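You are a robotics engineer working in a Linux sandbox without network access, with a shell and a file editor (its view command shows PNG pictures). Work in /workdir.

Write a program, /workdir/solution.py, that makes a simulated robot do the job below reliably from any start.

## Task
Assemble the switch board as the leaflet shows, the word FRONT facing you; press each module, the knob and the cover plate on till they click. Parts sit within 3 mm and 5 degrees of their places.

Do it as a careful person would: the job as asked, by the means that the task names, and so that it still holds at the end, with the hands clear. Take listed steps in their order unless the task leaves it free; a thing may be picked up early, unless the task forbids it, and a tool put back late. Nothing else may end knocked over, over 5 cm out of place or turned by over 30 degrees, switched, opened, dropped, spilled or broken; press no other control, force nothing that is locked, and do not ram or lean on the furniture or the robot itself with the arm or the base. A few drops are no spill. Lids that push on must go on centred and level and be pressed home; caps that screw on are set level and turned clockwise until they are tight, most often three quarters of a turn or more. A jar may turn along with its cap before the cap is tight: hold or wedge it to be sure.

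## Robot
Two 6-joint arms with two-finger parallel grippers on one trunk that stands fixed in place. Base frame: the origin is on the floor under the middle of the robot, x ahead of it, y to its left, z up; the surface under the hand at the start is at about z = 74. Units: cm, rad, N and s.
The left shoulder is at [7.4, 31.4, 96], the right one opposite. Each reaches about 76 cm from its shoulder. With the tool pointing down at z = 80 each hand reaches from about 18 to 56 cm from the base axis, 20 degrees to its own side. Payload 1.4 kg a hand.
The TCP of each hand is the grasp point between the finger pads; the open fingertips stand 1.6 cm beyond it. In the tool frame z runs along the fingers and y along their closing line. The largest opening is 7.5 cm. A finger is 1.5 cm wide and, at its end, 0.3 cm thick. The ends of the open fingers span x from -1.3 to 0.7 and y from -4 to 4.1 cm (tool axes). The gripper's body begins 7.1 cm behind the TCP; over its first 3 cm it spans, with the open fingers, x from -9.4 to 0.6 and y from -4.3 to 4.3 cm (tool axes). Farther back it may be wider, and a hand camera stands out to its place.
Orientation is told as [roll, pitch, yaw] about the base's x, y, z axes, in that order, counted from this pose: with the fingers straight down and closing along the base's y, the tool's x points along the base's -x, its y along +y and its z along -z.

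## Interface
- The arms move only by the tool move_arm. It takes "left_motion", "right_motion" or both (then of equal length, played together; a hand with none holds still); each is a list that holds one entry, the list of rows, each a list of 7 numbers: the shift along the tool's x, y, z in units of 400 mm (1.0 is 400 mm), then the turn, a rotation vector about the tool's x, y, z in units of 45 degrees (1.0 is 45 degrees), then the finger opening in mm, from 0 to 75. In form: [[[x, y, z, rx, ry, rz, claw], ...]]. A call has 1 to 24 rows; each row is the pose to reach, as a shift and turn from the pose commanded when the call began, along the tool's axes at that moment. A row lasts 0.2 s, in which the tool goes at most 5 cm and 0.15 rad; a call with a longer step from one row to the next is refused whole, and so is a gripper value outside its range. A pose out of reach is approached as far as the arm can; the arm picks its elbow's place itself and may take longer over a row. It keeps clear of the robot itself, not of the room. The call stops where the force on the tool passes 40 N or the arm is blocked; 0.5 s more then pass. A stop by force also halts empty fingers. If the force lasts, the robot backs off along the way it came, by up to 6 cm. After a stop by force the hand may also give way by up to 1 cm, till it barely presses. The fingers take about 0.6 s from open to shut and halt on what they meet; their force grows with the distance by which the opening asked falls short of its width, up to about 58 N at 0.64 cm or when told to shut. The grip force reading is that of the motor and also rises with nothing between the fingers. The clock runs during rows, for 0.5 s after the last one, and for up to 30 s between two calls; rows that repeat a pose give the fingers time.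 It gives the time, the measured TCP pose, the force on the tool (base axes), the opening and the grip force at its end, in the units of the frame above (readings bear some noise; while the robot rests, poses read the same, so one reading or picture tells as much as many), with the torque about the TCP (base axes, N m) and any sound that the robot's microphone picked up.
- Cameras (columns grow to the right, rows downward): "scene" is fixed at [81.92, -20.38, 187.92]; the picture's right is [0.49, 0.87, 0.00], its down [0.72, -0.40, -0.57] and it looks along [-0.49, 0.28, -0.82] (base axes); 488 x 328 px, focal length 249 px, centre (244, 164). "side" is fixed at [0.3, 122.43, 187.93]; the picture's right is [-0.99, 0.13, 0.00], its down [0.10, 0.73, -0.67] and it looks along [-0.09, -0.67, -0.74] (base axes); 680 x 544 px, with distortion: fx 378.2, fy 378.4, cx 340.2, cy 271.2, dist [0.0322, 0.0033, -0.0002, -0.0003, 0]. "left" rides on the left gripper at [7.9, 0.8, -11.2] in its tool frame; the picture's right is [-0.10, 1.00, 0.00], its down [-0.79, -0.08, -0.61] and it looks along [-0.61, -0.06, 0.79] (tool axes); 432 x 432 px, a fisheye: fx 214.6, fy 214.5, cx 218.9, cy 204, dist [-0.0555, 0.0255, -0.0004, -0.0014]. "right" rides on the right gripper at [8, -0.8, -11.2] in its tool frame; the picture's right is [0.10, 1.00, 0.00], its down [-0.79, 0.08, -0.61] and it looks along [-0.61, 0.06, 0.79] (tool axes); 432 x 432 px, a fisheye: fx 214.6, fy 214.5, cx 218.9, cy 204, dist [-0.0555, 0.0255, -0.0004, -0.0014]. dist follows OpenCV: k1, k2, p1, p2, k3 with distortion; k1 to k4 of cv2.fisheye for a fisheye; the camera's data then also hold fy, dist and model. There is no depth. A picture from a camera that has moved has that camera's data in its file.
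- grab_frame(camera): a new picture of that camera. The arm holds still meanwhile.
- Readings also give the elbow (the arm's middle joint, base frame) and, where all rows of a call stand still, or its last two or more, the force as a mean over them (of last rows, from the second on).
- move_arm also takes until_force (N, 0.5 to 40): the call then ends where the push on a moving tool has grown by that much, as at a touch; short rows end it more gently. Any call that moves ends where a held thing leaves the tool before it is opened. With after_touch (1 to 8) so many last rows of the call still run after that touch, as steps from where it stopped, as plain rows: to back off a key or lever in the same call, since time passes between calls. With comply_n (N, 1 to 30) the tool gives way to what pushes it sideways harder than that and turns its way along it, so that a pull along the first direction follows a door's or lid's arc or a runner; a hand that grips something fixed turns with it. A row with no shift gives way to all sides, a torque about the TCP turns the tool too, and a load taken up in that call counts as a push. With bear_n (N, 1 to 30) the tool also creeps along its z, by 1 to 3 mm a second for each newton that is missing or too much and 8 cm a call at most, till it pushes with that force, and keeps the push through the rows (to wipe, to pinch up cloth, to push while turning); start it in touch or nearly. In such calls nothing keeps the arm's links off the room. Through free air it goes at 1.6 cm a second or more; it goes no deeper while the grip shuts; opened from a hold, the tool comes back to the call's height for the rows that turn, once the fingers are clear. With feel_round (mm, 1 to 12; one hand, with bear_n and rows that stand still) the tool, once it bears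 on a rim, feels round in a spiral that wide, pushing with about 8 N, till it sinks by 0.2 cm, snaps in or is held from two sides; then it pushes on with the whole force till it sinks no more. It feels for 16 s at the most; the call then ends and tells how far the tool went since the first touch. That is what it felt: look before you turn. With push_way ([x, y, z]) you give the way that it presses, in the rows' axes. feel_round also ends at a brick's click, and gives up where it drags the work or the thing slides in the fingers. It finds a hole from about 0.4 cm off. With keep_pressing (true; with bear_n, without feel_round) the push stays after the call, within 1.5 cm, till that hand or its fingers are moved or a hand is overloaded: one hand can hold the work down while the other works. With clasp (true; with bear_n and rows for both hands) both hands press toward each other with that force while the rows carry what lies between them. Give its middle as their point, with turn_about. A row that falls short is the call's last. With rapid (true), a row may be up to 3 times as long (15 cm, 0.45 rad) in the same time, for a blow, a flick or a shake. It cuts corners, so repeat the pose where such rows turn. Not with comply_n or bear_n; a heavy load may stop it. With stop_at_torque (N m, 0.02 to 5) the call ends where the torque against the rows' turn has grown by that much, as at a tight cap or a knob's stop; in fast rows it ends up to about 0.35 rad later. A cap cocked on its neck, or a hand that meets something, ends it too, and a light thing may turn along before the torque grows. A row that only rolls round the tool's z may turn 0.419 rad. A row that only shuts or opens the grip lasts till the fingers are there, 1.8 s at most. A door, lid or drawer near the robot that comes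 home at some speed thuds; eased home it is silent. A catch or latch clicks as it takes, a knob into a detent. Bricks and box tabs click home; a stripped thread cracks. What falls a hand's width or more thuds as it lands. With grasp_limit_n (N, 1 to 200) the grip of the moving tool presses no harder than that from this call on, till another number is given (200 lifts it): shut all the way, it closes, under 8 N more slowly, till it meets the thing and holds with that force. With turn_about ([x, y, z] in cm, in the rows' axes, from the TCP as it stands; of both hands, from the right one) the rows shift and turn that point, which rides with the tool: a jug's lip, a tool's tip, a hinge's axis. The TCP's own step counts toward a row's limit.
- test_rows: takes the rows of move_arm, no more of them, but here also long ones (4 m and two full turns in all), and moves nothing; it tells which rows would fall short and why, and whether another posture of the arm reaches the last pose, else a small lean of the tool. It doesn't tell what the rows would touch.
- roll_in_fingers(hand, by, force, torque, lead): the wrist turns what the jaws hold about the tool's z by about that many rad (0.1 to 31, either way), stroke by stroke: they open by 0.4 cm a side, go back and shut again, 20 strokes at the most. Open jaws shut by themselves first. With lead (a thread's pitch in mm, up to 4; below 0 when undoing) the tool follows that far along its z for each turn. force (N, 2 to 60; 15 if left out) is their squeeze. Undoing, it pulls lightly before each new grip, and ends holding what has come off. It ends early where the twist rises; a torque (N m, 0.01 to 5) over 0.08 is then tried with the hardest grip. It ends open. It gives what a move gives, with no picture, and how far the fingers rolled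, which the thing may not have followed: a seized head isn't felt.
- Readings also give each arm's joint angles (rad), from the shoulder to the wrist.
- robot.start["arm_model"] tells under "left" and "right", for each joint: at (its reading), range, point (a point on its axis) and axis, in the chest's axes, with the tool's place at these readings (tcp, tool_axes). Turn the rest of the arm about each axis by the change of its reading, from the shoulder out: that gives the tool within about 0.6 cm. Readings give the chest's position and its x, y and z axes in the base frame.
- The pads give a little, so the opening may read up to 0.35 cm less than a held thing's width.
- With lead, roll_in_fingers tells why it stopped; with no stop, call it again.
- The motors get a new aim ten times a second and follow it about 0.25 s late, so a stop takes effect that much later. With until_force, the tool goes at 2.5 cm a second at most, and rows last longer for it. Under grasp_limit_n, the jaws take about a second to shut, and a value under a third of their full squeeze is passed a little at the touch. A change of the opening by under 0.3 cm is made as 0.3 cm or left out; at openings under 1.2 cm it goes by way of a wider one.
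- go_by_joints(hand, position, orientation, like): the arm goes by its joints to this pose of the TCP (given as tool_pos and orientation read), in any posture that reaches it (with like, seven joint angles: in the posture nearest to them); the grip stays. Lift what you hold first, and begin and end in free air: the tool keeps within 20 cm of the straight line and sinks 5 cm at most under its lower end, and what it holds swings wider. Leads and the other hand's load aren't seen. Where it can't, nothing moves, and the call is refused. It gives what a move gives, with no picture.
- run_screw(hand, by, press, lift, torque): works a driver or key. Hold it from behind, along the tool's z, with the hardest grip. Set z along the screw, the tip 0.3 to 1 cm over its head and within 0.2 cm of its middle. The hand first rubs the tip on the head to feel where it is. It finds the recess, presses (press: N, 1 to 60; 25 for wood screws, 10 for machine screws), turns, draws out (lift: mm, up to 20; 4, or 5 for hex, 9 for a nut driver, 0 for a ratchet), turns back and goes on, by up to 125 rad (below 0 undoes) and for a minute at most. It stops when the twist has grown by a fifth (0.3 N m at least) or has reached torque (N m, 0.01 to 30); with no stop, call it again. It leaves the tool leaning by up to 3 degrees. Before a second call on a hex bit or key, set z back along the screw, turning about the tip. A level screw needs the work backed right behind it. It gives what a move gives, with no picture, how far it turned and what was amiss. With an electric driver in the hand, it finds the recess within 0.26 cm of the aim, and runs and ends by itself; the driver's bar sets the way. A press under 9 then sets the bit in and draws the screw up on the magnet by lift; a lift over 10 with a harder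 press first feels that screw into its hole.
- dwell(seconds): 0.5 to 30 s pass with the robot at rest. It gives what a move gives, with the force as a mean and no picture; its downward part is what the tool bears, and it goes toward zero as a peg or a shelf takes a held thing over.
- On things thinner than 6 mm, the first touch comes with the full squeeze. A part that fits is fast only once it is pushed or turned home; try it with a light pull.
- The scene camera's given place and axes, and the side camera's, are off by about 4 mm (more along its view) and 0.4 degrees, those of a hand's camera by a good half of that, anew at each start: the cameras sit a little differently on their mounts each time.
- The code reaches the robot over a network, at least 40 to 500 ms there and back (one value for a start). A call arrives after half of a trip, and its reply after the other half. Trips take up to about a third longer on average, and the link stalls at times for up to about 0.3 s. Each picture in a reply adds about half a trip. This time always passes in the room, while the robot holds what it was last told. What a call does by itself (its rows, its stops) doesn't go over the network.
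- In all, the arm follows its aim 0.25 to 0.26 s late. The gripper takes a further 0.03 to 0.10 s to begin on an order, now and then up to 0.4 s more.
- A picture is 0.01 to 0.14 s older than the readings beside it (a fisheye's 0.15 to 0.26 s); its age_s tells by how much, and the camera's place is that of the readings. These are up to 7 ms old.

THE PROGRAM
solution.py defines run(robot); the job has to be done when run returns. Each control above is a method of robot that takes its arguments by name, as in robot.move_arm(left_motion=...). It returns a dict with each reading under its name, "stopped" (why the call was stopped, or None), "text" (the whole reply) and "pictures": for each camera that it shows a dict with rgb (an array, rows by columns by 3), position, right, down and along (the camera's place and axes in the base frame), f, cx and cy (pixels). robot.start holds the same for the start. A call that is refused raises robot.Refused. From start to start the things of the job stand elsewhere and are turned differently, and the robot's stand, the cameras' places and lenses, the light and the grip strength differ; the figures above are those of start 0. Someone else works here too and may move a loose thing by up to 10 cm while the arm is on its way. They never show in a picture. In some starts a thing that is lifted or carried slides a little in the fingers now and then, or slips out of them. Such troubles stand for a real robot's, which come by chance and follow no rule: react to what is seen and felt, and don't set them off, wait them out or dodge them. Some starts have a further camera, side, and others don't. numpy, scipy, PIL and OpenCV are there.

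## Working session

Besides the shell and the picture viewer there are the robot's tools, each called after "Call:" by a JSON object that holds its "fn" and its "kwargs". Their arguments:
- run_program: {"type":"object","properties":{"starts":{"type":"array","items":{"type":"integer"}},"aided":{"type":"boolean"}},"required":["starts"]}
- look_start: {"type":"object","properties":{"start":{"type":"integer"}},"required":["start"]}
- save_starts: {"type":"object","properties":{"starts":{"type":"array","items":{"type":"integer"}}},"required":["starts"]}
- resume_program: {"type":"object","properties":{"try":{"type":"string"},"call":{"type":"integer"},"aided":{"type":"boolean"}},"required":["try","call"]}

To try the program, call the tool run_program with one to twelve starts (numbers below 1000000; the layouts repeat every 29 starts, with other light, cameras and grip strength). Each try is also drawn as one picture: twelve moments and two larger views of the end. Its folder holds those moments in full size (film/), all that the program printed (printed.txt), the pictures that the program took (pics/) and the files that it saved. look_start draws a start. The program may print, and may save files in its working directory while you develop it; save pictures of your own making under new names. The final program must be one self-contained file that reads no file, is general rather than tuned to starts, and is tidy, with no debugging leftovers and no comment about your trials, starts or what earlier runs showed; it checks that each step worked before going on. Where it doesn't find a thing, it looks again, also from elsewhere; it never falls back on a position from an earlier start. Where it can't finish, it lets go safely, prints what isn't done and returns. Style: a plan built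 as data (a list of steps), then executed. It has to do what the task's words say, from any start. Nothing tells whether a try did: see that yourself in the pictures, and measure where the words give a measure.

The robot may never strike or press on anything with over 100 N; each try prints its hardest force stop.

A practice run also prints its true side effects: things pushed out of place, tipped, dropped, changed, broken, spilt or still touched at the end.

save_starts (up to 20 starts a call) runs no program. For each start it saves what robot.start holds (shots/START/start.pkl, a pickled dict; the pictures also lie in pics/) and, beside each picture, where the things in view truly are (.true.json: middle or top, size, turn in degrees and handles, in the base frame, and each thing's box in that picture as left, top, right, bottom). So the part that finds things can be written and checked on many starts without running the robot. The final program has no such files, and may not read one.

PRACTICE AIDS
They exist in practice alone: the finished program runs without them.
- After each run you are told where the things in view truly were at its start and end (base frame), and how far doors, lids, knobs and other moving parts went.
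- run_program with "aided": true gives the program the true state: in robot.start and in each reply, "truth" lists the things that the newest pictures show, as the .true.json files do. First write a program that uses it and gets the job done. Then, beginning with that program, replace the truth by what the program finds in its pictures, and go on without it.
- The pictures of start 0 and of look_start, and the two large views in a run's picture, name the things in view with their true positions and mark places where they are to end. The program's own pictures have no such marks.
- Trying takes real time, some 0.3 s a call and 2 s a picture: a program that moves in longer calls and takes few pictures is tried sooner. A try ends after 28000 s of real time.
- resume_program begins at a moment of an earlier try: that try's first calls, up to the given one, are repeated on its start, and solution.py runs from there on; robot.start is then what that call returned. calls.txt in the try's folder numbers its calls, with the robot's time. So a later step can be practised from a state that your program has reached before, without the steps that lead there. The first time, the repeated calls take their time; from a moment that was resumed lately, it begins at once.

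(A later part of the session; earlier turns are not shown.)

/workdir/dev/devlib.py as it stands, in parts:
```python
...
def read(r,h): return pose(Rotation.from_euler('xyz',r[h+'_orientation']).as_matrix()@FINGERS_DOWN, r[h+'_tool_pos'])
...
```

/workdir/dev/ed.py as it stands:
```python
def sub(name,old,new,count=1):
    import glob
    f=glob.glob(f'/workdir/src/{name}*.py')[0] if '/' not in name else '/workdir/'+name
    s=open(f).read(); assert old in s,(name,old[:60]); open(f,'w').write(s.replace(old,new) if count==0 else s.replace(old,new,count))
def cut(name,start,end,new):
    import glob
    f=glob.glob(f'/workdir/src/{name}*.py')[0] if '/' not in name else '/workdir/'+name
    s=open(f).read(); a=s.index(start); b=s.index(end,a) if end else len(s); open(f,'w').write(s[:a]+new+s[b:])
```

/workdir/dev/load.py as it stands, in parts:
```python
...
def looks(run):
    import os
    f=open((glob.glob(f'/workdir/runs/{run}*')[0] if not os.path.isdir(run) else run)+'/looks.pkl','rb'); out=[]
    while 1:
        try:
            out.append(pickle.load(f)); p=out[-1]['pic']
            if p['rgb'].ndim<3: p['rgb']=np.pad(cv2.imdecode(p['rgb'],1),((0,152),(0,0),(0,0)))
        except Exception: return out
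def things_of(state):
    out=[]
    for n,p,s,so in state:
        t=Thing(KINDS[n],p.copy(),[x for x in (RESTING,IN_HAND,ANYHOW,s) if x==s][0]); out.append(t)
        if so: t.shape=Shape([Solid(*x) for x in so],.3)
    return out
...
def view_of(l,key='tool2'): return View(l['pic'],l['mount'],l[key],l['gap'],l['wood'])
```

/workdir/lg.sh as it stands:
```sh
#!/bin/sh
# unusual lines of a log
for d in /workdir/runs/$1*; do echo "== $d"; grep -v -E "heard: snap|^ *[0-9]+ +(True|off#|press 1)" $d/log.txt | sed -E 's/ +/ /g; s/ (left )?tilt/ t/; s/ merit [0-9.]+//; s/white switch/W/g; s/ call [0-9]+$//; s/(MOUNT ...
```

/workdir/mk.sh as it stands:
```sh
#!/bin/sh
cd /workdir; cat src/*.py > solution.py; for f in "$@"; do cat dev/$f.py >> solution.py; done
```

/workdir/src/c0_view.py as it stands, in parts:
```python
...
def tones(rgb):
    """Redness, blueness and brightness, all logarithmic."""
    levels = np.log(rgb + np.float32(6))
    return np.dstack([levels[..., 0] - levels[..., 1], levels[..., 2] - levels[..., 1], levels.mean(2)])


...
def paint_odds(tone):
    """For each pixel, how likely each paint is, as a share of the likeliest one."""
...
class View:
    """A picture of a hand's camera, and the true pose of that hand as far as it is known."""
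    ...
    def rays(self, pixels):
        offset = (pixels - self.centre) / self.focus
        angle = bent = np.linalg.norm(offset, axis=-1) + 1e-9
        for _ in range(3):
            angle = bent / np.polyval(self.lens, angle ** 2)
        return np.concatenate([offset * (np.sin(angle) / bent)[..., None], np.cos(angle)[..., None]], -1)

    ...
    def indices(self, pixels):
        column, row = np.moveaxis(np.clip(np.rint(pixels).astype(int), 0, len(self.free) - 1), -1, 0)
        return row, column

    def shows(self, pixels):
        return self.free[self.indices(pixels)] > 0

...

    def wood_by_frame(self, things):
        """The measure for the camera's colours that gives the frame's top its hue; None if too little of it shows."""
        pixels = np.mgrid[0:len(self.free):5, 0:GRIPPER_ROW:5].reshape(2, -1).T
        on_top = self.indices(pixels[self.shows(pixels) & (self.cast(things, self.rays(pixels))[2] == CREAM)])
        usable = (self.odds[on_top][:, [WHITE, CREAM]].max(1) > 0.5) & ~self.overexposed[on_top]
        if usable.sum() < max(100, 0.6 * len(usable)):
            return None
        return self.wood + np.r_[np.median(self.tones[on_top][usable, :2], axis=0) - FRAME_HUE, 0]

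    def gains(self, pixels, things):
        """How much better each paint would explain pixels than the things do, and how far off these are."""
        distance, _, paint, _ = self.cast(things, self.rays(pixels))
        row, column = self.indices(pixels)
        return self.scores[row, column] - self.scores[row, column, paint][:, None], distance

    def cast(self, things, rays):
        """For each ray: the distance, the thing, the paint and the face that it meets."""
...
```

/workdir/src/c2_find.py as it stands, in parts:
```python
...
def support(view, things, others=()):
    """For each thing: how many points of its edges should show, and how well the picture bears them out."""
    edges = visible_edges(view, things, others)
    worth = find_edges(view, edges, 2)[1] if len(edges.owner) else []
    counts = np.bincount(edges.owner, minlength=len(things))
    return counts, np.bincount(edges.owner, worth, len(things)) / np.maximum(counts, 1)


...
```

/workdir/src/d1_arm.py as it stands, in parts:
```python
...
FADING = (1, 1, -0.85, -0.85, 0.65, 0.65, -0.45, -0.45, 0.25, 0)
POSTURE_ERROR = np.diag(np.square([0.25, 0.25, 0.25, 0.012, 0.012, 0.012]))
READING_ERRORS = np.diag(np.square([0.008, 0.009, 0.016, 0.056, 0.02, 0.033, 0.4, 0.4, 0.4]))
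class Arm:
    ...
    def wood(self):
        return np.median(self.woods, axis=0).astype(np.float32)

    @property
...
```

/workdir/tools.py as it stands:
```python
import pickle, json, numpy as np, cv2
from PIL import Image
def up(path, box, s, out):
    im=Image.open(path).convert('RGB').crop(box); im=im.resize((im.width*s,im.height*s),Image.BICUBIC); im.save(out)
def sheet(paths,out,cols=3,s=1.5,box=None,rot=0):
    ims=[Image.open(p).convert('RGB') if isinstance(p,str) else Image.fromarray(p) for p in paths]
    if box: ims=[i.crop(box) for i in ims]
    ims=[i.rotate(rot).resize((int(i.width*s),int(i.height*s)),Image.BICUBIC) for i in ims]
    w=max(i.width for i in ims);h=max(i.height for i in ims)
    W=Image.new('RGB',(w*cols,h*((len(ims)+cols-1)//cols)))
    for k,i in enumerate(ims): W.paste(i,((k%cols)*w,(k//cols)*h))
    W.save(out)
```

```bash
cd /workdir && cat > /tmp/e.py <<'EOF'
exec(open('/workdir/dev/ed.py').read())
cut('c0','    def wood_by_frame(self, things):','    def gains(self, pixels, things):','''    def wood_by_frame(self, things):
        """The measure for the camera's colours that gives the frame's top its hue; None if too little of it shows."""
        pixels = np.mgrid[0:len(self.free):5, 0:GRIPPER_ROW:5].reshape(2, -1).T
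        pixels = pixels[self.shows(pixels) & ~self.overexposed[self.indices(pixels)]]
        top = self.indices(pixels[self.cast(things, self.rays(pixels))[2] == CREAM])
        pale = self.odds[top][:, [WHITE, CREAM]].max(1) > 0.5
        if pale.sum() < max(80, 0.6 * len(pale)):
            return None
        return self.wood + np.r_[np.median(self.tones[top][pale, :2], axis=0) - FRAME_HUE, 0]

''')
sub('d1','''        return np.median(self.woods, axis=0).astype(np.float32)
''','''        """The measure for the camera's colours: the table's tone, or a bluer one if the frame would look white by that."""
        return np.float32(self.woods[0] + np.clip(np.median(self.woods[-9:], axis=0) - self.woods[0], *BLUISH_LIGHT))
''')
sub('d1','''POSTURE_ERROR =''','''BLUISH_LIGHT = (-0.05, 0, 0), (0, 0.07, 0)
POSTURE_ERROR =''')
EOF
python3 /tmp/e.py; cat > /tmp/k.py <<'EOF'
exec(open('dev/load.py').read())
np.set_printoptions(suppress=True,precision=2,linewidth=200)
class A: wood=Arm.wood
for run in sys.argv[1:]:
  L=looks(run); w={}; out=[]; S=[]; P=[]
  for n,l in enumerate(L[:200]):
    a=w.setdefault(l['side'],A()); a.__dict__.setdefault('woods',[l['wood']]); T=things_of(l['after'])
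    v=View(l['pic'],l['mount'],l['tool2'],l['gap'],a.wood); x=v.wood_by_frame(T)
    if x is not None: a.woods.append(x)
    if n in (3,12,20,40,80,119,199): out.append((w['left'].wood-w['left'].woods[0])[:2])
    if T and n%2:
      v0=view_of(l); v0.odds=paint_odds(v0.tones); c,s=support(v,T); s0=support(v0,T)[1]
      for t,a,b,k in zip(T,s0,s,c):
        if t.kind is FRAME and k>150: S.append((a,b))
        if t.kind in PARTS and k>40: P.append((a,b))
  print(run[-3:],*out,len(w['left'].woods),'frame',np.percentile(S,(0,10,50),axis=0).T.ravel(),'parts',np.percentile(P,(5,50),axis=0).T.ravel(),flush=True)
EOF
(python3 /tmp/k.py 061_start334 061_start342 055_start314 > /tmp/t1.txt & python3 /tmp/k.py 061_start338 055_start315 061_start343 > /tmp/t2.txt; wait); cat /tmp/t1.txt /tmp/t2.txt
```

```text
334 [-0.01  0.01] [-0.02  0.02] [-0.02  0.02] [-0.02  0.03] [-0.03  0.05] [-0.03  0.05] [-0.03  0.05] 54 frame [0.1  0.22 0.3  0.17 0.32 0.6 ] parts [0.28 0.54 0.29 0.61]
342 [0. 0.] [0. 0.] [-0.  0.] [-0.  0.] [-0.  0.] [-0.  0.] 99 frame [0.35 0.61 0.75 0.36 0.61 0.75] parts [0.44 0.69 0.43 0.69]
314 [0. 0.] [0. 0.] [-0.  0.] [-0.01  0.  ] [-0.01  0.01] [-0.01  0.01] [-0.01  0.01] 112 frame [0.36 0.62 0.73 0.37 0.63 0.72] parts [0.35 0.61 0.35 0.62]
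338 [0. 0.] [0. 0.] [-0.    0.01] [-0.01  0.02] [-0.01  0.02] [-0.    0.01] [-0.01  0.02] 65 frame [0.27 0.44 0.66 0.31 0.54 0.7 ] parts [0.5  0.71 0.5  0.71]
315 [-0.01  0.  ] [-0.01  0.  ] [-0.02  0.02] [-0.02  0.02] [-0.02  0.02] [-0.01  0.01] [-0.01  0.02] 86 frame [0.25 0.37 0.64 0.29 0.54 0.73] parts [0.52 0.73 0.51 0.74]
343 [-0.  0.] [0. 0.] [-0.  0.] [-0.  0.] [-0.  0.] [-0.01  0.02] [-0.    0.01] 71 frame [0.23 0.34 0.64 0.34 0.57 0.7 ] parts [0.48 0.68 0.48 0.69]
```

```bash
cd /workdir && ./mk.sh spy && python3 -c "import ast;ast.parse(open('/workdir/solution.py').read())"
```

```text
(no output)
```

Call:
{"fn": "run_program", "kwargs": {"starts": [334,345,346,347,348,349,350,351,352,353,354,355]}}

```text
start 334: the program ran to its end; ended at 1366 s after 675 calls; force stops 0; side effects: none; picture: runs/062_start334/film.png
truly, at the start (base frame, cm): switch board frame middle [56.0, 4.6, 76.0], turned 15.0 degrees; white switch module middle [54.6, 36.3, 75.5], turned -95.0 degrees; white switch module middle [52.6, 47.4, 75.1], turned -84.0 degrees; black blank module middle [44.6, 28.8, 76.0], turned -90.0 degrees; white switch module middle [55.4, 21.8, 75.5], turned 11.0 degrees; fan regulator module middle [61.4, 41.6, 76.5], turned -69.0 degrees; green pilot light module middle [43.4, 21.7, 75.4], turned 78.0 degrees; red switch module middle [52.8, 28.8, 76.1], turned -90.0 degrees; three-pin outlet module middle [61.0, 31.3, 76.0], turned -90.0 degrees; white switch module middle [44.7, 38.2, 75.5], turned 79.0 degrees; black blank module middle [52.8, 40.8, 76.0], turned -90.0 degrees; round fan knob middle [61.0, 22.8, 75.2], turned -90.0 degrees; brown cover plate middle [53.3, -21.8, 76.6], turned -91.0 degrees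; cover tray middle [53.3, -21.8, 75.1], turned -91.0 degrees; yellow t-shirt middle [40.4, 81.7, 76.8], its own corners (two of the hem, then the upper outer ends) [[38.1, 76.6, 74.1], [32.6, 86.8, 74.2], [32.2, 86.1, 74.2], [45.1, 79.3, 74.1]], the middle of its top edge [46.2, 86.5, 74.5], 19% lying open; module tray middle [52.8, 31.8, 74.7], turned -90.0 degrees
truly, at the end (base frame, cm): switch board frame middle [31.1, 7.1, 76.0], turned -91.0 degrees; white switch module middle [35.1, 10.4, 77.6], turned 90.0 degrees; white switch module middle [35.1, 12.6, 77.6], turned 89.0 degrees; black blank module middle [35.0, 8.1, 77.4], turned 89.0 degrees; white switch module middle [34.9, 5.9, 77.5], turned 89.0 degrees; fan regulator module middle [34.9, 2.5, 78.0], turned 89.0 degrees; green pilot light module middle [27.4, 12.7, 77.5], turned 89.0 degrees; red switch module middle [27.3, 10.5, 77.6], turned -91.0 degrees; three-pin outlet module middle [27.3, 7.1, 77.5], turned -91.0 degrees; white switch module middle [27.2, 3.8, 77.5], turned 89.0 degrees; black blank module middle [27.1, 1.5, 77.4], turned -91.0 degrees; round fan knob middle [34.9, 2.5, 80.0], turned 148.0 degrees; brown cover plate middle [31.1, 7.1, 78.4], turned -91.0 degrees; module tray middle [52.8, 31.8, 74.7], turned -90.0 degrees; cover tray middle [53.3, -21.8, 75.1], turned -91.0 degrees; yellow t-shirt middle [40.4, 81.7, 76.8], its own corners (two of the hem, then the upper outer ends) [[38.1, 76.6, 74.1], [32.6, 86.8, 74.2], [32.2, 86.1, 74.2], [45.1, 79.3, 74.1]], the middle of its top edge [46.2, 86.5, 74.5], 19% lying open
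The switch board is assembled.

start 345: the program ran to its end; ended at 1544 s after 712 calls; force stops 0; side effects: none; picture: runs/062_start345/film.png
truly, at the start (base frame, cm): switch board frame middle [49.7, 2.0, 76.0], turned 83.0 degrees; white switch module middle [54.1, 30.8, 75.5], turned 29.0 degrees; white switch module middle [55.6, 37.2, 75.5], turned -152.0 degrees; black blank module middle [61.8, 37.6, 75.4], turned 123.0 degrees; white switch module middle [46.8, 18.4, 75.5], turned 159.0 degrees; fan regulator module middle [61.0, 29.8, 76.5], turned -89.0 degrees; green pilot light module middle [42.3, 17.1, 75.4], turned 179.0 degrees; red switch module middle [52.8, 23.8, 76.1], turned -90.0 degrees; three-pin outlet module middle [61.4, 23.7, 76.0], turned 93.0 degrees; white switch module middle [44.6, 29.8, 76.1], turned -90.0 degrees; black blank module middle [52.5, 18.7, 75.4], turned -101.0 degrees; round fan knob middle [61.0, 17.8, 75.2], turned -90.0 degrees; brown cover plate middle [52.3, -22.7, 76.6], turned -88.0 degrees; cover tray middle [52.3, -22.7, 75.1], turned -88.0 degrees; yellow t-shirt middle [40.4, 76.7, 76.8], its own corners (two of the hem, then the upper outer ends) [[38.1, 71.6, 74.1], [32.6, 81.8, 74.2], [32.2, 81.1, 74.2], [45.1, 74.3, 74.1]], the middle of its top edge [46.2, 81.5, 74.5], 19% lying open
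truly, at the end (base frame, cm): switch board frame middle [31.1, 7.1, 76.0], turned -91.0 degrees; white switch module middle [35.0, 10.5, 77.6], turned 89.0 degrees; white switch module middle [27.2, 3.8, 77.6], turned 90.0 degrees; black blank module middle [27.2, 1.5, 77.5], turned 89.0 degrees; white switch module middle [34.9, 6.0, 77.6], turned 89.0 degrees; fan regulator module middle [34.9, 2.6, 78.0], turned 89.0 degrees; green pilot light module middle [27.4, 12.8, 77.5], turned 89.0 degrees; red switch module middle [27.3, 10.5, 77.6], turned 89.0 degrees; three-pin outlet module middle [27.3, 7.1, 77.5], turned -91.0 degrees; white switch module middle [35.0, 12.7, 77.5], turned 90.0 degrees; black blank module middle [35.0, 8.2, 77.5], turned 89.0 degrees; round fan knob middle [34.9, 2.6, 80.0], turned 169.0 degrees; brown cover plate middle [31.1, 7.1, 78.4], turned 89.0 degrees; module tray middle [52.8, 26.9, 74.7], turned -90.0 degrees; cover tray middle [52.3, -22.7, 75.1], turned -88.0 degrees; yellow t-shirt middle [40.4, 76.7, 76.8], its own corners (two of the hem, then the upper outer ends) [[38.1, 71.6, 74.1], [32.6, 81.8, 74.2], [32.2, 81.1, 74.2], [45.1, 74.3, 74.1]], the middle of its top edge [46.2, 81.5, 74.5], 19% lying open
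The switch board is assembled.

start 346: the program ran to its end; ended at 1103 s after 625 calls; force stops 0; side effects: none; picture: runs/062_start346/film.png
truly, at the start (base frame, cm): switch board frame middle [52.9, -14.2, 76.0], turned 164.0 degrees; white switch module middle [53.0, 14.8, 76.1], turned -94.0 degrees; white switch module middle [43.6, 21.7, 75.5], turned 172.0 degrees; black blank module middle [45.8, 8.3, 75.4], turned 51.0 degrees; white switch module middle [52.2, 2.9, 76.1], turned -94.0 degrees; fan regulator module middle [61.6, 19.2, 76.5], turned -94.0 degrees; green pilot light module middle [44.0, 3.5, 76.0], turned -94.0 degrees; red switch module middle [54.2, 9.5, 75.5], turned -106.0 degrees; three-pin outlet module middle [61.8, 6.8, 76.0], turned 110.0 degrees; white switch module middle [45.7, 14.4, 75.5], turned 64.0 degrees; black blank module middle [53.5, 20.8, 76.0], turned -94.0 degrees; round fan knob middle [61.2, -0.6, 75.2], turned 56.0 degrees; brown cover plate middle [53.2, -39.2, 76.6], turned -94.0 degrees; yellow t-shirt middle [40.4, 61.7, 76.8], its own corners (two of the hem, then the upper outer ends) [[38.1, 56.6, 74.1], [32.6, 66.8, 74.2], [32.2, 66.1, 74.2], [45.1, 59.3, 74.1]], the middle of its top edge [46.2, 66.5, 74.5], 19% lying open; cover tray middle [53.2, -39.2, 75.1], turned -94.0 degrees; module tray middle [52.8, 11.9, 74.7], turned -94.0 degrees
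truly, at the end (base frame, cm): switch board frame middle [30.4, 6.4, 76.0], turned -90.0 degrees; white switch module middle [34.3, 12.0, 77.6], turned -90.0 degrees; white switch module middle [34.3, 5.2, 77.5], turned 90.0 degrees; black blank module middle [26.6, 0.8, 77.5], turned 90.0 degrees; white switch module middle [26.5, 3.1, 77.6], turned 89.0 degrees; fan regulator module middle [34.3, 1.9, 78.0], turned 90.0 degrees; green pilot light module middle [26.7, 12.1, 77.5], turned -91.0 degrees; red switch module middle [26.6, 9.8, 77.6], turned 90.0 degrees; three-pin outlet module middle [26.6, 6.4, 77.5], turned -90.0 degrees; white switch module middle [34.3, 9.7, 77.6], turned 89.0 degrees; black blank module middle [34.3, 7.5, 77.5], turned 90.0 degrees; round fan knob middle [34.3, 1.9, 80.0], turned 25.0 degrees; brown cover plate middle [30.4, 6.4, 78.4], turned -91.0 degrees; yellow t-shirt middle [40.4, 61.7, 76.8], its own corners (two of the hem, then the upper outer ends) [[38.1, 56.6, 74.1], [32.6, 66.8, 74.2], [32.2, 66.1, 74.2], [45.1, 59.3, 74.1]], the middle of its top edge [46.2, 66.5, 74.5], 19% lying open; cover tray middle [53.2, -39.2, 75.1], turned -94.0 degrees
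The switch board is assembled.

start 347: the program ran to its end; ended at 976 s after 546 calls; force stops 0; side effects: none; picture: runs/062_start347/film.png
truly, at the start (base frame, cm): switch board frame middle [45.1, -2.8, 76.0], turned -176.0 degrees; white switch module middle [54.7, 26.1, 75.5], turned -117.0 degrees; white switch module middle [44.6, 30.8, 76.1], turned -90.0 degrees; black blank module middle [44.6, 18.8, 76.0], turned -90.0 degrees; white switch module middle [52.8, 12.8, 76.1], turned -90.0 degrees; fan regulator module middle [61.0, 29.8, 76.5], turned -90.0 degrees; green pilot light module middle [44.6, 12.8, 76.0], turned -90.0 degrees; red switch module middle [52.8, 18.8, 76.1], turned -90.0 degrees; three-pin outlet module middle [60.6, 18.9, 76.0], turned -163.0 degrees; white switch module middle [44.6, 24.8, 76.1], turned -90.0 degrees; black blank module middle [51.7, 44.4, 75.0], turned 96.0 degrees; round fan knob middle [61.0, 12.8, 75.2], turned -90.0 degrees; brown cover plate middle [52.5, -26.2, 76.6], turned -91.0 degrees; cover tray middle [52.5, -26.2, 75.1], turned -91.0 degrees; yellow t-shirt middle [40.4, 71.7, 76.8], its own corners (two of the hem, then the upper outer ends) [[38.1, 66.6, 74.1], [32.6, 76.8, 74.2], [32.2, 76.1, 74.2], [45.1, 69.3, 74.1]], the middle of its top edge [46.2, 76.5, 74.5], 19% lying open
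truly, at the end (base frame, cm): switch board frame middle [31.2, 6.4, 76.0], turned -91.0 degrees; white switch module middle [27.3, 3.0, 77.5], turned 89.0 degrees; white switch module middle [35.1, 12.0, 77.5], turned 89.0 degrees; black blank module middle [35.0, 7.5, 77.5], turned -91.0 degrees; white switch module middle [35.0, 5.2, 77.5], turned 89.0 degrees; fan regulator module middle [35.0, 1.8, 78.0], turned 90.0 degrees; green pilot light module middle [27.4, 12.0, 77.4], turned -91.0 degrees; red switch module middle [27.4, 9.8, 77.5], turned -91.0 degrees; three-pin outlet module middle [27.3, 6.4, 77.5], turned -91.0 degrees; white switch module middle [35.1, 9.7, 77.6], turned -91.0 degrees; black blank module middle [27.2, 0.8, 77.5], turned 89.0 degrees; round fan knob middle [35.0, 1.8, 80.0], turned -135.0 degrees; brown cover plate middle [31.2, 6.4, 78.4], turned 90.0 degrees; yellow t-shirt middle [40.4, 71.7, 76.8], its own corners (two of the hem, then the upper outer ends) [[38.1, 66.6, 74.1], [32.6, 76.8, 74.2], [32.2, 76.1, 74.2], [45.1, 69.3, 74.1]], the middle of its top edge [46.2, 76.5, 74.5], 19% lying open; cover tray middle [52.5, -26.2, 75.1], turned -91.0 degrees; module tray middle [52.8, 21.8, 74.7], turned -90.0 degrees
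The switch board is assembled.

start 348: the program ran to its end; ended at 1056 s after 558 calls; force stops 0; side effects: none; picture: runs/062_start348/film.png
truly, at the start (base frame, cm): switch board frame middle [55.9, 6.1, 76.0], turned -7.0 degrees; white switch module middle [52.8, 34.8, 76.1], turned -90.0 degrees; white switch module middle [31.5, 44.0, 75.1], turned 68.0 degrees; black blank module middle [44.6, 28.8, 76.0], turned -90.0 degrees; white switch module middle [50.8, 21.5, 75.5], turned 45.0 degrees; fan regulator module middle [61.4, 41.2, 76.5], turned 147.0 degrees; green pilot light module middle [44.6, 22.8, 76.0], turned -90.0 degrees; red switch module middle [52.8, 28.8, 76.1], turned -90.0 degrees; three-pin outlet module middle [61.0, 31.3, 76.0], turned -90.0 degrees; white switch module middle [44.6, 34.8, 76.1], turned -90.0 degrees; black blank module middle [52.8, 40.8, 76.0], turned -90.0 degrees; round fan knob middle [59.5, 20.3, 75.2], turned 59.0 degrees; brown cover plate middle [52.3, -20.5, 76.6], turned -95.0 degrees; cover tray middle [52.3, -20.5, 75.1], turned -95.0 degrees; yellow t-shirt middle [40.4, 81.7, 76.8], its own corners (two of the hem, then the upper outer ends) [[38.1, 76.6, 74.1], [32.6, 86.8, 74.2], [32.2, 86.1, 74.2], [45.1, 79.3, 74.1]], the middle of its top edge [46.2, 86.5, 74.5], 19% lying open; module tray middle [52.8, 31.8, 74.7], turned -90.0 degrees
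truly, at the end (base frame, cm): switch board frame middle [31.8, 7.4, 76.0], turned -92.0 degrees; white switch module middle [35.7, 10.6, 77.5], turned -92.0 degrees; white switch module middle [35.5, 6.1, 77.6], turned 88.0 degrees; black blank module middle [35.6, 8.4, 77.4], turned 88.0 degrees; white switch module middle [27.8, 4.1, 77.5], turned 88.0 degrees; fan regulator module middle [35.5, 2.8, 78.0], turned 88.0 degrees; green pilot light module middle [28.1, 13.1, 77.4], turned 88.0 degrees; red switch module middle [28.0, 10.9, 77.6], turned 87.0 degrees; three-pin outlet module middle [27.9, 7.5, 77.5], turned -92.0 degrees; white switch module middle [35.8, 12.9, 77.6], turned 89.0 degrees; black blank module middle [27.7, 1.9, 77.4], turned -92.0 degrees; round fan knob middle [35.5, 2.8, 80.0], turned -32.0 degrees; brown cover plate middle [31.8, 7.4, 78.4], turned -92.0 degrees; module tray middle [52.8, 31.8, 74.7], turned -90.0 degrees; cover tray middle [52.3, -20.5, 75.1], turned -95.0 degrees; yellow t-shirt middle [40.4, 81.7, 76.8], its own corners (two of the hem, then the upper outer ends) [[38.1, 76.6, 74.1], [32.6, 86.8, 74.2], [32.2, 86.1, 74.2], [45.1, 79.3, 74.1]], the middle of its top edge [46.2, 86.5, 74.5], 19% lying open
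The switch board is assembled.

start 349: the program ran to its end; ended at 1076 s after 597 calls; force stops 0; side effects: none; picture: runs/062_start349/film.png
truly, at the start (base frame, cm): switch board frame middle [46.1, -3.1, 76.0], turned 177.0 degrees; white switch module middle [52.8, 24.8, 76.1], turned -90.0 degrees; white switch module middle [44.6, 30.8, 76.1], turned -90.0 degrees; black blank module middle [41.7, 39.0, 75.0], turned 104.0 degrees; white switch module middle [50.7, 11.3, 75.5], turned 79.0 degrees; fan regulator module middle [61.0, 29.8, 76.5], turned -90.0 degrees; green pilot light module middle [44.6, 12.8, 76.0], turned -90.0 degrees; red switch module middle [52.8, 18.8, 76.1], turned -90.0 degrees; three-pin outlet module middle [61.0, 21.3, 76.0], turned -90.0 degrees; white switch module middle [47.9, 17.8, 75.5], turned 13.0 degrees; black blank module middle [43.3, 23.3, 75.4], turned -98.0 degrees; round fan knob middle [62.8, 13.4, 75.2], turned -36.0 degrees; brown cover plate middle [52.5, -29.3, 76.6], turned -87.0 degrees; module tray middle [52.8, 21.8, 74.7], turned -90.0 degrees; cover tray middle [52.5, -29.3, 75.1], turned -87.0 degrees
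truly, at the end (base frame, cm): switch board frame middle [30.6, 6.7, 76.0], turned -90.0 degrees; white switch module middle [34.5, 10.0, 77.6], turned -90.0 degrees; white switch module middle [34.5, 12.3, 77.6], turned 90.0 degrees; black blank module middle [26.8, 1.1, 77.5], turned 89.0 degrees; white switch module middle [34.5, 5.5, 77.5], turned 89.0 degrees; fan regulator module middle [34.5, 2.2, 78.0], turned 90.0 degrees; green pilot light module middle [26.9, 12.3, 77.4], turned -90.0 degrees; red switch module middle [26.8, 10.1, 77.6], turned 90.0 degrees; three-pin outlet module middle [26.8, 6.7, 77.5], turned -91.0 degrees; white switch module middle [26.8, 3.3, 77.6], turned 90.0 degrees; black blank module middle [34.5, 7.8, 77.4], turned 89.0 degrees; round fan knob middle [34.5, 2.2, 80.0], turned 54.0 degrees; brown cover plate middle [30.6, 6.7, 78.4], turned -90.0 degrees; cover tray middle [52.5, -29.3, 75.1], turned -87.0 degrees; yellow t-shirt middle [40.4, 71.7, 76.8], its own corners (two of the hem, then the upper outer ends) [[38.1, 66.6, 74.1], [32.6, 76.8, 74.2], [32.2, 76.1, 74.2], [45.1, 69.3, 74.1]], the middle of its top edge [46.2, 76.5, 74.5], 19% lying open; module tray middle [52.8, 21.8, 74.7], turned -90.0 degrees
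The switch board is assembled.

start 350: the program ran to its end; ended at 1320 s after 696 calls; force stops 0; side effects: none; picture: runs/062_start350/film.png
truly, at the start (base frame, cm): switch board frame middle [53.0, -7.8, 76.0], turned -81.0 degrees; white switch module middle [49.9, 26.6, 75.5], turned -4.0 degrees; white switch module middle [45.1, 26.6, 76.1], turned -91.0 degrees; black blank module middle [60.8, 10.5, 75.4], turned 107.0 degrees; white switch module middle [49.0, 7.5, 75.5], turned -24.0 degrees; fan regulator module middle [60.3, 24.1, 76.5], turned -74.0 degrees; green pilot light module middle [46.5, 14.4, 75.4], turned -24.0 degrees; red switch module middle [53.2, 16.7, 75.5], turned -66.0 degrees; three-pin outlet module middle [61.3, 16.7, 76.0], turned -91.0 degrees; white switch module middle [44.9, 20.6, 76.1], turned -91.0 degrees; black blank module middle [43.4, 9.0, 75.4], turned 70.0 degrees; round fan knob middle [62.7, 5.4, 75.2], turned 159.0 degrees; brown cover plate middle [52.7, -33.4, 76.6], turned -88.0 degrees; yellow t-shirt middle [40.4, 66.7, 76.8], its own corners (two of the hem, then the upper outer ends) [[38.1, 61.6, 74.1], [32.6, 71.8, 74.2], [32.2, 71.1, 74.2], [45.1, 64.3, 74.1]], the middle of its top edge [46.2, 71.5, 74.5], 19% lying open; cover tray middle [52.7, -33.4, 75.1], turned -88.0 degrees
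truly, at the end (base frame, cm): switch board frame middle [31.4, 6.7, 76.0], turned -91.0 degrees; white switch module middle [35.2, 5.5, 77.6], turned 89.0 degrees; white switch module middle [35.3, 10.0, 77.5], turned 89.0 degrees; black blank module middle [27.5, 1.1, 77.4], turned 89.0 degrees; white switch module middle [27.5, 3.4, 77.5], turned 89.0 degrees; fan regulator module middle [35.2, 2.2, 78.0], turned 89.0 degrees; green pilot light module middle [27.6, 12.4, 77.5], turned 88.0 degrees; red switch module middle [27.6, 10.1, 77.5], turned 89.0 degrees; three-pin outlet module middle [27.6, 6.7, 77.5], turned -91.0 degrees; white switch module middle [35.3, 12.3, 77.6], turned -91.0 degrees; black blank module middle [35.3, 7.8, 77.5], turned 89.0 degrees; round fan knob middle [35.2, 2.2, 80.0], turned 99.0 degrees; brown cover plate middle [31.4, 6.7, 78.4], turned -91.0 degrees; yellow t-shirt middle [40.4, 66.7, 76.8], its own corners (two of the hem, then the upper outer ends) [[38.1, 61.6, 74.1], [32.6, 71.8, 74.2], [32.2, 71.1, 74.2], [45.1, 64.3, 74.1]], the middle of its top edge [46.2, 71.5, 74.5], 19% lying open; cover tray middle [52.7, -33.4, 75.1], turned -88.0 degrees; module tray middle [53.2, 17.4, 74.7], turned -91.0 degrees
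The switch board is assembled.

start 351: the program ran to its end; ended at 1951 s after 942 calls; force stops 0; side effects: none; picture: runs/062_start351/film.png
truly, at the start (base frame, cm): switch board frame middle [51.6, -13.8, 76.0], turned 91.0 degrees; white switch module middle [52.8, 14.8, 76.1], turned -90.0 degrees; white switch module middle [43.6, 22.3, 75.5], turned -63.0 degrees; black blank module middle [47.1, 6.5, 75.4], turned -66.0 degrees; white switch module middle [60.5, 30.7, 75.1], turned 90.0 degrees; fan regulator module middle [61.0, 19.8, 76.5], turned -90.0 degrees; green pilot light module middle [43.4, 1.3, 75.4], turned 171.0 degrees; red switch module middle [55.9, 5.1, 75.5], turned 12.0 degrees; three-pin outlet module middle [61.0, 11.3, 76.0], turned -90.0 degrees; white switch module middle [44.6, 14.8, 76.1], turned -90.0 degrees; black blank module middle [56.4, 21.0, 75.4], turned 6.0 degrees; round fan knob middle [61.6, 0.7, 75.2], turned -15.0 degrees; brown cover plate middle [52.0, -37.8, 76.6], turned -97.0 degrees; yellow t-shirt middle [40.4, 61.7, 76.8], its own corners (two of the hem, then the upper outer ends) [[38.1, 56.6, 74.1], [32.6, 66.8, 74.2], [32.2, 66.1, 74.2], [45.1, 59.3, 74.1]], the middle of its top edge [46.2, 66.5, 74.5], 19% lying open; cover tray middle [52.0, -37.8, 75.1], turned -97.0 degrees
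truly, at the end (base frame, cm): switch board frame middle [28.8, 2.6, 76.0], turned -89.0 degrees; white switch module middle [32.6, 6.1, 77.6], turned 91.0 degrees; white switch module middle [32.6, 1.6, 77.6], turned 91.0 degrees; black blank module middle [32.7, 3.8, 77.5], turned 91.0 degrees; white switch module middle [25.0, -0.8, 77.6], turned 91.0 degrees; fan regulator module middle [32.7, -1.8, 78.0], turned 91.0 degrees; green pilot light module middle [24.9, 8.2, 77.5], turned 91.0 degrees; red switch module middle [24.9, 5.9, 77.6], turned 91.0 degrees; three-pin outlet module middle [24.9, 2.6, 77.5], turned -88.0 degrees; white switch module middle [32.6, 8.3, 77.6], turned -89.0 degrees; black blank module middle [25.1, -3.1, 77.5], turned 91.0 degrees; round fan knob middle [32.7, -1.8, 80.0], turned -78.0 degrees; brown cover plate middle [28.8, 2.6, 78.4], turned -89.0 degrees; yellow t-shirt middle [40.4, 61.7, 76.7], its own corners (two of the hem, then the upper outer ends) [[38.1, 56.6, 74.1], [32.6, 66.8, 74.2], [32.1, 66.1, 74.2], [45.1, 59.3, 74.1]], the middle of its top edge [46.2, 66.5, 74.5], 19% lying open; cover tray middle [52.0, -37.8, 75.1], turned -97.0 degrees; module tray middle [48.5, 20.5, 74.7], turned -76.0 degrees
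The switch board is assembled.

start 352: the program ran to its end; ended at 1243 s after 694 calls; force stops 0; side effects: none; picture: runs/062_start352/film.png
truly, at the start (base frame, cm): switch board frame middle [56.9, -0.3, 76.0], turned 174.0 degrees; white switch module middle [45.4, 22.7, 75.5], turned 69.0 degrees; white switch module middle [53.9, 29.7, 75.5], turned 55.0 degrees; black blank module middle [53.9, 14.4, 75.4], turned -57.0 degrees; white switch module middle [48.3, 14.7, 75.5], turned 177.0 degrees; fan regulator module middle [60.6, 33.0, 76.5], turned -92.0 degrees; green pilot light module middle [42.6, 14.7, 75.4], turned 86.0 degrees; red switch module middle [52.0, 22.3, 76.1], turned -92.0 degrees; three-pin outlet module middle [60.3, 24.5, 76.0], turned -92.0 degrees; white switch module middle [42.2, 29.3, 75.5], turned -172.0 degrees; black blank module middle [52.4, 34.3, 76.0], turned -92.0 degrees; round fan knob middle [60.1, 16.0, 75.2], turned -92.0 degrees; brown cover plate middle [52.8, -24.2, 76.6], turned -90.0 degrees; cover tray middle [52.8, -24.2, 75.1], turned -90.0 degrees; yellow t-shirt middle [40.4, 76.7, 76.8], its own corners (two of the hem, then the upper outer ends) [[38.1, 71.6, 74.1], [32.6, 81.8, 74.2], [32.2, 81.1, 74.2], [45.1, 74.3, 74.1]], the middle of its top edge [46.2, 81.5, 74.5], 19% lying open; module tray middle [52.1, 25.3, 74.7], turned -92.0 degrees
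truly, at the end (base frame, cm): switch board frame middle [29.8, 6.2, 76.0], turned -89.0 degrees; white switch module middle [33.6, 11.8, 77.5], turned 91.0 degrees; white switch module middle [33.6, 5.1, 77.6], turned 91.0 degrees; black blank module middle [26.0, 0.5, 77.5], turned 91.0 degrees; white switch module middle [25.9, 2.7, 77.6], turned 91.0 degrees; fan regulator module middle [33.7, 1.7, 78.0], turned -89.0 degrees; green pilot light module middle [25.8, 11.7, 77.5], turned 91.0 degrees; red switch module middle [25.9, 9.5, 77.6], turned 91.0 degrees; three-pin outlet module middle [25.9, 6.1, 77.5], turned -89.0 degrees; white switch module middle [33.6, 9.6, 77.5], turned 91.0 degrees; black blank module middle [33.6, 7.3, 77.5], turned 91.0 degrees; round fan knob middle [33.7, 1.7, 80.0], turned -3.0 degrees; brown cover plate middle [29.8, 6.2, 78.4], turned 91.0 degrees; module tray middle [52.1, 25.3, 74.7], turned -92.0 degrees; cover tray middle [52.8, -24.2, 75.1], turned -90.0 degrees; yellow t-shirt middle [40.4, 76.7, 76.8], its own corners (two of the hem, then the upper outer ends) [[38.1, 71.6, 74.1], [32.6, 81.8, 74.2], [32.2, 81.1, 74.2], [45.1, 74.3, 74.1]], the middle of its top edge [46.2, 81.5, 74.5], 19% lying open
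The switch board is assembled.

start 353: the program ran to its end; ended at 1151 s after 634 calls; force stops 0; side effects: none; picture: runs/062_start353/film.png
truly, at the start (base frame, cm): switch board frame middle [53.7, -14.2, 76.0], turned -39.0 degrees; white switch module middle [54.8, 14.7, 75.5], turned 22.0 degrees; white switch module middle [44.6, 20.8, 76.1], turned -90.0 degrees; black blank module middle [44.6, 8.8, 76.0], turned -90.0 degrees; white switch module middle [52.8, 2.8, 76.1], turned -90.0 degrees; fan regulator module middle [61.0, 19.8, 76.5], turned -90.0 degrees; green pilot light module middle [44.6, 2.8, 76.0], turned -90.0 degrees; red switch module middle [49.7, 12.9, 75.5], turned -179.0 degrees; three-pin outlet module middle [61.0, 11.3, 76.0], turned -90.0 degrees; white switch module middle [44.6, 14.8, 76.1], turned -90.0 degrees; black blank module middle [50.5, 23.0, 75.4], turned 100.0 degrees; round fan knob middle [58.2, 1.5, 75.2], turned -153.0 degrees; brown cover plate middle [53.5, -40.2, 76.6], turned -87.0 degrees; yellow t-shirt middle [40.4, 61.7, 76.8], its own corners (two of the hem, then the upper outer ends) [[38.1, 56.6, 74.1], [32.6, 66.8, 74.2], [32.2, 66.1, 74.2], [45.1, 59.3, 74.1]], the middle of its top edge [46.2, 66.5, 74.5], 19% lying open; cover tray middle [53.5, -40.2, 75.1], turned -87.0 degrees; module tray middle [52.8, 11.8, 74.7], turned -90.0 degrees
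truly, at the end (base frame, cm): switch board frame middle [31.3, 6.0, 76.0], turned -91.0 degrees; white switch module middle [35.2, 9.3, 77.6], turned 89.0 degrees; white switch module middle [35.2, 11.6, 77.6], turned -91.0 degrees; black blank module middle [35.1, 7.1, 77.4], turned -91.0 degrees; white switch module middle [27.4, 2.7, 77.5], turned 89.0 degrees; fan regulator module middle [35.0, 1.4, 78.0], turned 89.0 degrees; green pilot light module middle [27.5, 11.7, 77.5], turned -91.0 degrees; red switch module middle [27.5, 9.5, 77.6], turned 89.0 degrees; three-pin outlet module middle [27.4, 6.1, 77.5], turned -91.0 degrees; white switch module middle [35.1, 4.8, 77.6], turned 89.0 degrees; black blank module middle [27.3, 0.5, 77.5], turned 89.0 degrees; round fan knob middle [35.0, 1.4, 80.0], turned -170.0 degrees; brown cover plate middle [31.3, 6.0, 78.4], turned 89.0 degrees; yellow t-shirt middle [40.4, 61.7, 76.8], its own corners (two of the hem, then the upper outer ends) [[38.1, 56.6, 74.1], [32.6, 66.8, 74.2], [32.2, 66.1, 74.2], [45.1, 59.3, 74.1]], the middle of its top edge [46.2, 66.5, 74.5], 19% lying open; cover tray middle [53.5, -40.2, 75.1], turned -87.0 degrees
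The switch board is assembled.

start 354: the program ran to its end; ended at 1150 s after 645 calls; force stops 0; side effects: none; picture: runs/062_start354/film.png
truly, at the start (base frame, cm): switch board frame middle [56.3, -11.1, 76.0], turned 0.0 degrees; white switch module middle [51.1, 26.8, 75.5], turned -93.0 degrees; white switch module middle [44.6, 25.8, 76.1], turned -90.0 degrees; black blank module middle [44.6, 13.8, 76.0], turned -90.0 degrees; white switch module middle [60.9, 6.1, 75.5], turned -165.0 degrees; fan regulator module middle [61.0, 24.8, 76.5], turned -90.0 degrees; green pilot light module middle [43.5, 6.5, 75.4], turned 76.0 degrees; red switch module middle [52.1, 14.4, 75.5], turned 75.0 degrees; three-pin outlet module middle [61.0, 16.3, 76.0], turned -90.0 degrees; white switch module middle [44.6, 19.8, 76.1], turned -90.0 degrees; black blank module middle [53.3, 7.4, 75.4], turned -110.0 degrees; round fan knob middle [56.5, 32.2, 74.8], turned 157.0 degrees; brown cover plate middle [52.8, -37.3, 76.6], turned -96.0 degrees; yellow t-shirt middle [40.4, 66.7, 76.8], its own corners (two of the hem, then the upper outer ends) [[38.1, 61.6, 74.1], [32.6, 71.8, 74.2], [32.2, 71.1, 74.2], [45.1, 64.3, 74.1]], the middle of its top edge [46.2, 71.5, 74.5], 19% lying open; cover tray middle [52.8, -37.3, 75.1], turned -96.0 degrees; module tray middle [52.8, 16.8, 74.7], turned -90.0 degrees
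truly, at the end (base frame, cm): switch board frame middle [30.9, 7.1, 76.0], turned -90.0 degrees; white switch module middle [34.7, 5.9, 77.5], turned 90.0 degrees; white switch module middle [34.7, 10.4, 77.6], turned 90.0 degrees; black blank module middle [34.7, 8.2, 77.5], turned -90.0 degrees; white switch module middle [27.0, 3.7, 77.5], turned 90.0 degrees; fan regulator module middle [34.7, 2.6, 78.0], turned 90.0 degrees; green pilot light module middle [27.1, 12.7, 77.4], turned 89.0 degrees; red switch module middle [27.0, 10.5, 77.5], turned 89.0 degrees; three-pin outlet module middle [27.0, 7.1, 77.5], turned -90.0 degrees; white switch module middle [34.8, 12.7, 77.5], turned -91.0 degrees; black blank module middle [27.0, 1.5, 77.4], turned 90.0 degrees; round fan knob middle [34.7, 2.6, 80.0], turned -38.0 degrees; brown cover plate middle [30.9, 7.1, 78.4], turned -90.0 degrees; yellow t-shirt middle [40.4, 66.7, 76.8], its own corners (two of the hem, then the upper outer ends) [[38.1, 61.6, 74.1], [32.6, 71.8, 74.2], [32.2, 71.1, 74.2], [45.1, 64.3, 74.1]], the middle of its top edge [46.2, 71.5, 74.5], 19% lying open; cover tray middle [52.8, -37.3, 75.1], turned -95.0 degrees; module tray middle [52.9, 16.8, 74.7], turned -90.0 degrees
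The switch board is assembled.

start 355: the program ran to its end; ended at 1612 s after 714 calls; force stops 0; side effects: none; picture: runs/062_start355/film.png
truly, at the start (base frame, cm): switch board frame middle [57.1, -8.9, 76.0], turned -84.0 degrees; white switch module middle [49.2, 21.0, 75.5], turned -131.0 degrees; white switch module middle [36.0, 34.0, 75.1], turned 151.0 degrees; black blank module middle [46.5, 13.5, 75.4], turned 67.0 degrees; white switch module middle [54.8, 6.1, 75.5], turned -58.0 degrees; fan regulator module middle [58.9, 27.3, 76.5], turned 84.0 degrees; green pilot light module middle [45.7, 6.1, 75.4], turned 81.0 degrees; red switch module middle [52.8, 13.8, 76.1], turned -90.0 degrees; three-pin outlet module middle [60.2, 18.2, 76.0], turned 109.0 degrees; white switch module middle [42.8, 22.4, 75.5], turned 3.0 degrees; black blank module middle [43.6, 26.5, 75.4], turned 87.0 degrees; round fan knob middle [61.8, 7.2, 75.2], turned 110.0 degrees; brown cover plate middle [52.7, -33.0, 76.6], turned -93.0 degrees; yellow t-shirt middle [40.4, 66.7, 76.8], its own corners (two of the hem, then the upper outer ends) [[38.1, 61.6, 74.1], [32.6, 71.8, 74.2], [32.2, 71.1, 74.2], [45.1, 64.3, 74.1]], the middle of its top edge [46.2, 71.5, 74.5], 19% lying open; cover tray middle [52.7, -33.0, 75.1], turned -93.0 degrees; module tray middle [52.8, 16.8, 74.7], turned -90.0 degrees
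truly, at the end (base frame, cm): switch board frame middle [30.7, 6.3, 76.0], turned -91.0 degrees; white switch module middle [34.6, 9.6, 77.5], turned 89.0 degrees; white switch module middle [34.6, 11.8, 77.5], turned 89.0 degrees; black blank module middle [34.6, 7.3, 77.4], turned 89.0 degrees; white switch module middle [34.5, 5.1, 77.5], turned 89.0 degrees; fan regulator module middle [34.5, 1.7, 78.0], turned -91.0 degrees; green pilot light module middle [27.0, 12.0, 77.4], turned 89.0 degrees; red switch module middle [26.9, 9.7, 77.6], turned 89.0 degrees; three-pin outlet module middle [26.9, 6.4, 77.5], turned -91.0 degrees; white switch module middle [26.8, 3.0, 77.6], turned 89.0 degrees; black blank module middle [26.7, 0.7, 77.5], turned 89.0 degrees; round fan knob middle [34.5, 1.7, 80.0], turned -132.0 degrees; brown cover plate middle [30.7, 6.3, 78.4], turned -91.0 degrees; yellow t-shirt middle [40.4, 66.7, 76.8], its own corners (two of the hem, then the upper outer ends) [[38.1, 61.6, 74.1], [32.6, 71.8, 74.2], [32.2, 71.1, 74.2], [45.1, 64.3, 74.1]], the middle of its top edge [46.2, 71.5, 74.5], 19% lying open; cover tray middle [52.7, -33.0, 75.1], turned -93.0 degrees; module tray middle [52.8, 16.8, 74.7], turned -90.0 degrees
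The switch board is assembled.
```

```bash
cd /workdir; ./lg.sh 062_start351 'look#|TROUBLE|False|frame' 200 | head -120
```

```text
== /workdir/runs/062_start351
 7 look#0 hand 0.1 0.1 +W[43. 22.] +fan regulator[61. 20.] +outlet[61. 11.] +pilot light[43. 1.] +blank[47. 6.] +W[44. 15.] +W[60. 31.] +blank[56. 21.] +W[53. 15.] +red switch[56. 5.] +knob[62. 0.]
 18 look#1 hand 0.3 0.4 +frame[ 51. -14.]
 32 look#4 hand 0.2 0.9 -pilot light[43. 1.] -blank[47. 6.] +cover[ 51. -38.] +pilot light[45. 2.] +blank[49. 7.]
 40 look#5 hand 0.2 3.6 -pilot light[45. 2.] +pilot light[43. 1.]
 40 pick? frame [ 51.1 -14.1 76. ] up [-0. -0. 1.] right t -20 w 1.69 open 3.9 [29.29 7. ] #6
 72 pick? frame [29.4 6.8 76. ] up [ 0. -0. 1.] t -10 w 1.69 open 3.9 [31.49 7. ] #12
 170 look#27 hand 0.3 0.3 -blank[49. 7.] +blank[47. 6.]
1195 False [0.0, 4.08] 
1252 TROUBLE the knob is nowhere to be seen
1264 look#213 hand 0.2 0.3 +knob[62. -1.]
1291 False [0.0, 4.86] 
1316 look#220 hand 0.1 0.1 +knob[67. -1.]
1390 look#227 hand 0.0 0.1 -knob[34. 31.]
1390 False [2.83, 4.9] 
1395 look#228 hand 1.6 0.1 -frame[31. 6.] +frame[28. 7.]
1404 look#230 hand 0.1 0.4 +knob[35. 30.]
1408 look#231 hand 1.6 0.5 -knob[35. 30.]
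1408 False [2.83, 4.9] 
1418 look#234 hand 0.1 0.1 +knob[35. 30.]
1423 False [2.83, 4.9] 
1445 False [2.87, 4.86] 
1481 False [1.94, 3.93] 
1528 TROUBLE the knob could not be got hold of
1536 look#252 hand 0.0 0.2 -knob[25. 30.]
1536 False [2.58, 3.59] 
1543 look#253 hand 0.1 0.2 +knob[25. 30.]
1551 False [2.58, 3.59] 
1593 False [2.6, 4.9] 
1636 look#268 hand 0.0 0.1 -knob[41. 43.] +knob[41. 43.]
1636 False [2.6, 4.9] 
1669 look#274 hand 0.1 0.2 -knob[25. 30.] +knob[25. 30.]
1705 TROUBLE the knob could not be got hold of
1708 pick? frame [27. 7.6 77.1] up [ 0. -0. 1.] t -1 w 4.5 open 5.1 [29.11 3. ] #282
1760 False [4.43, 5.11] 
1765 False [4.43, 5.11] 
```

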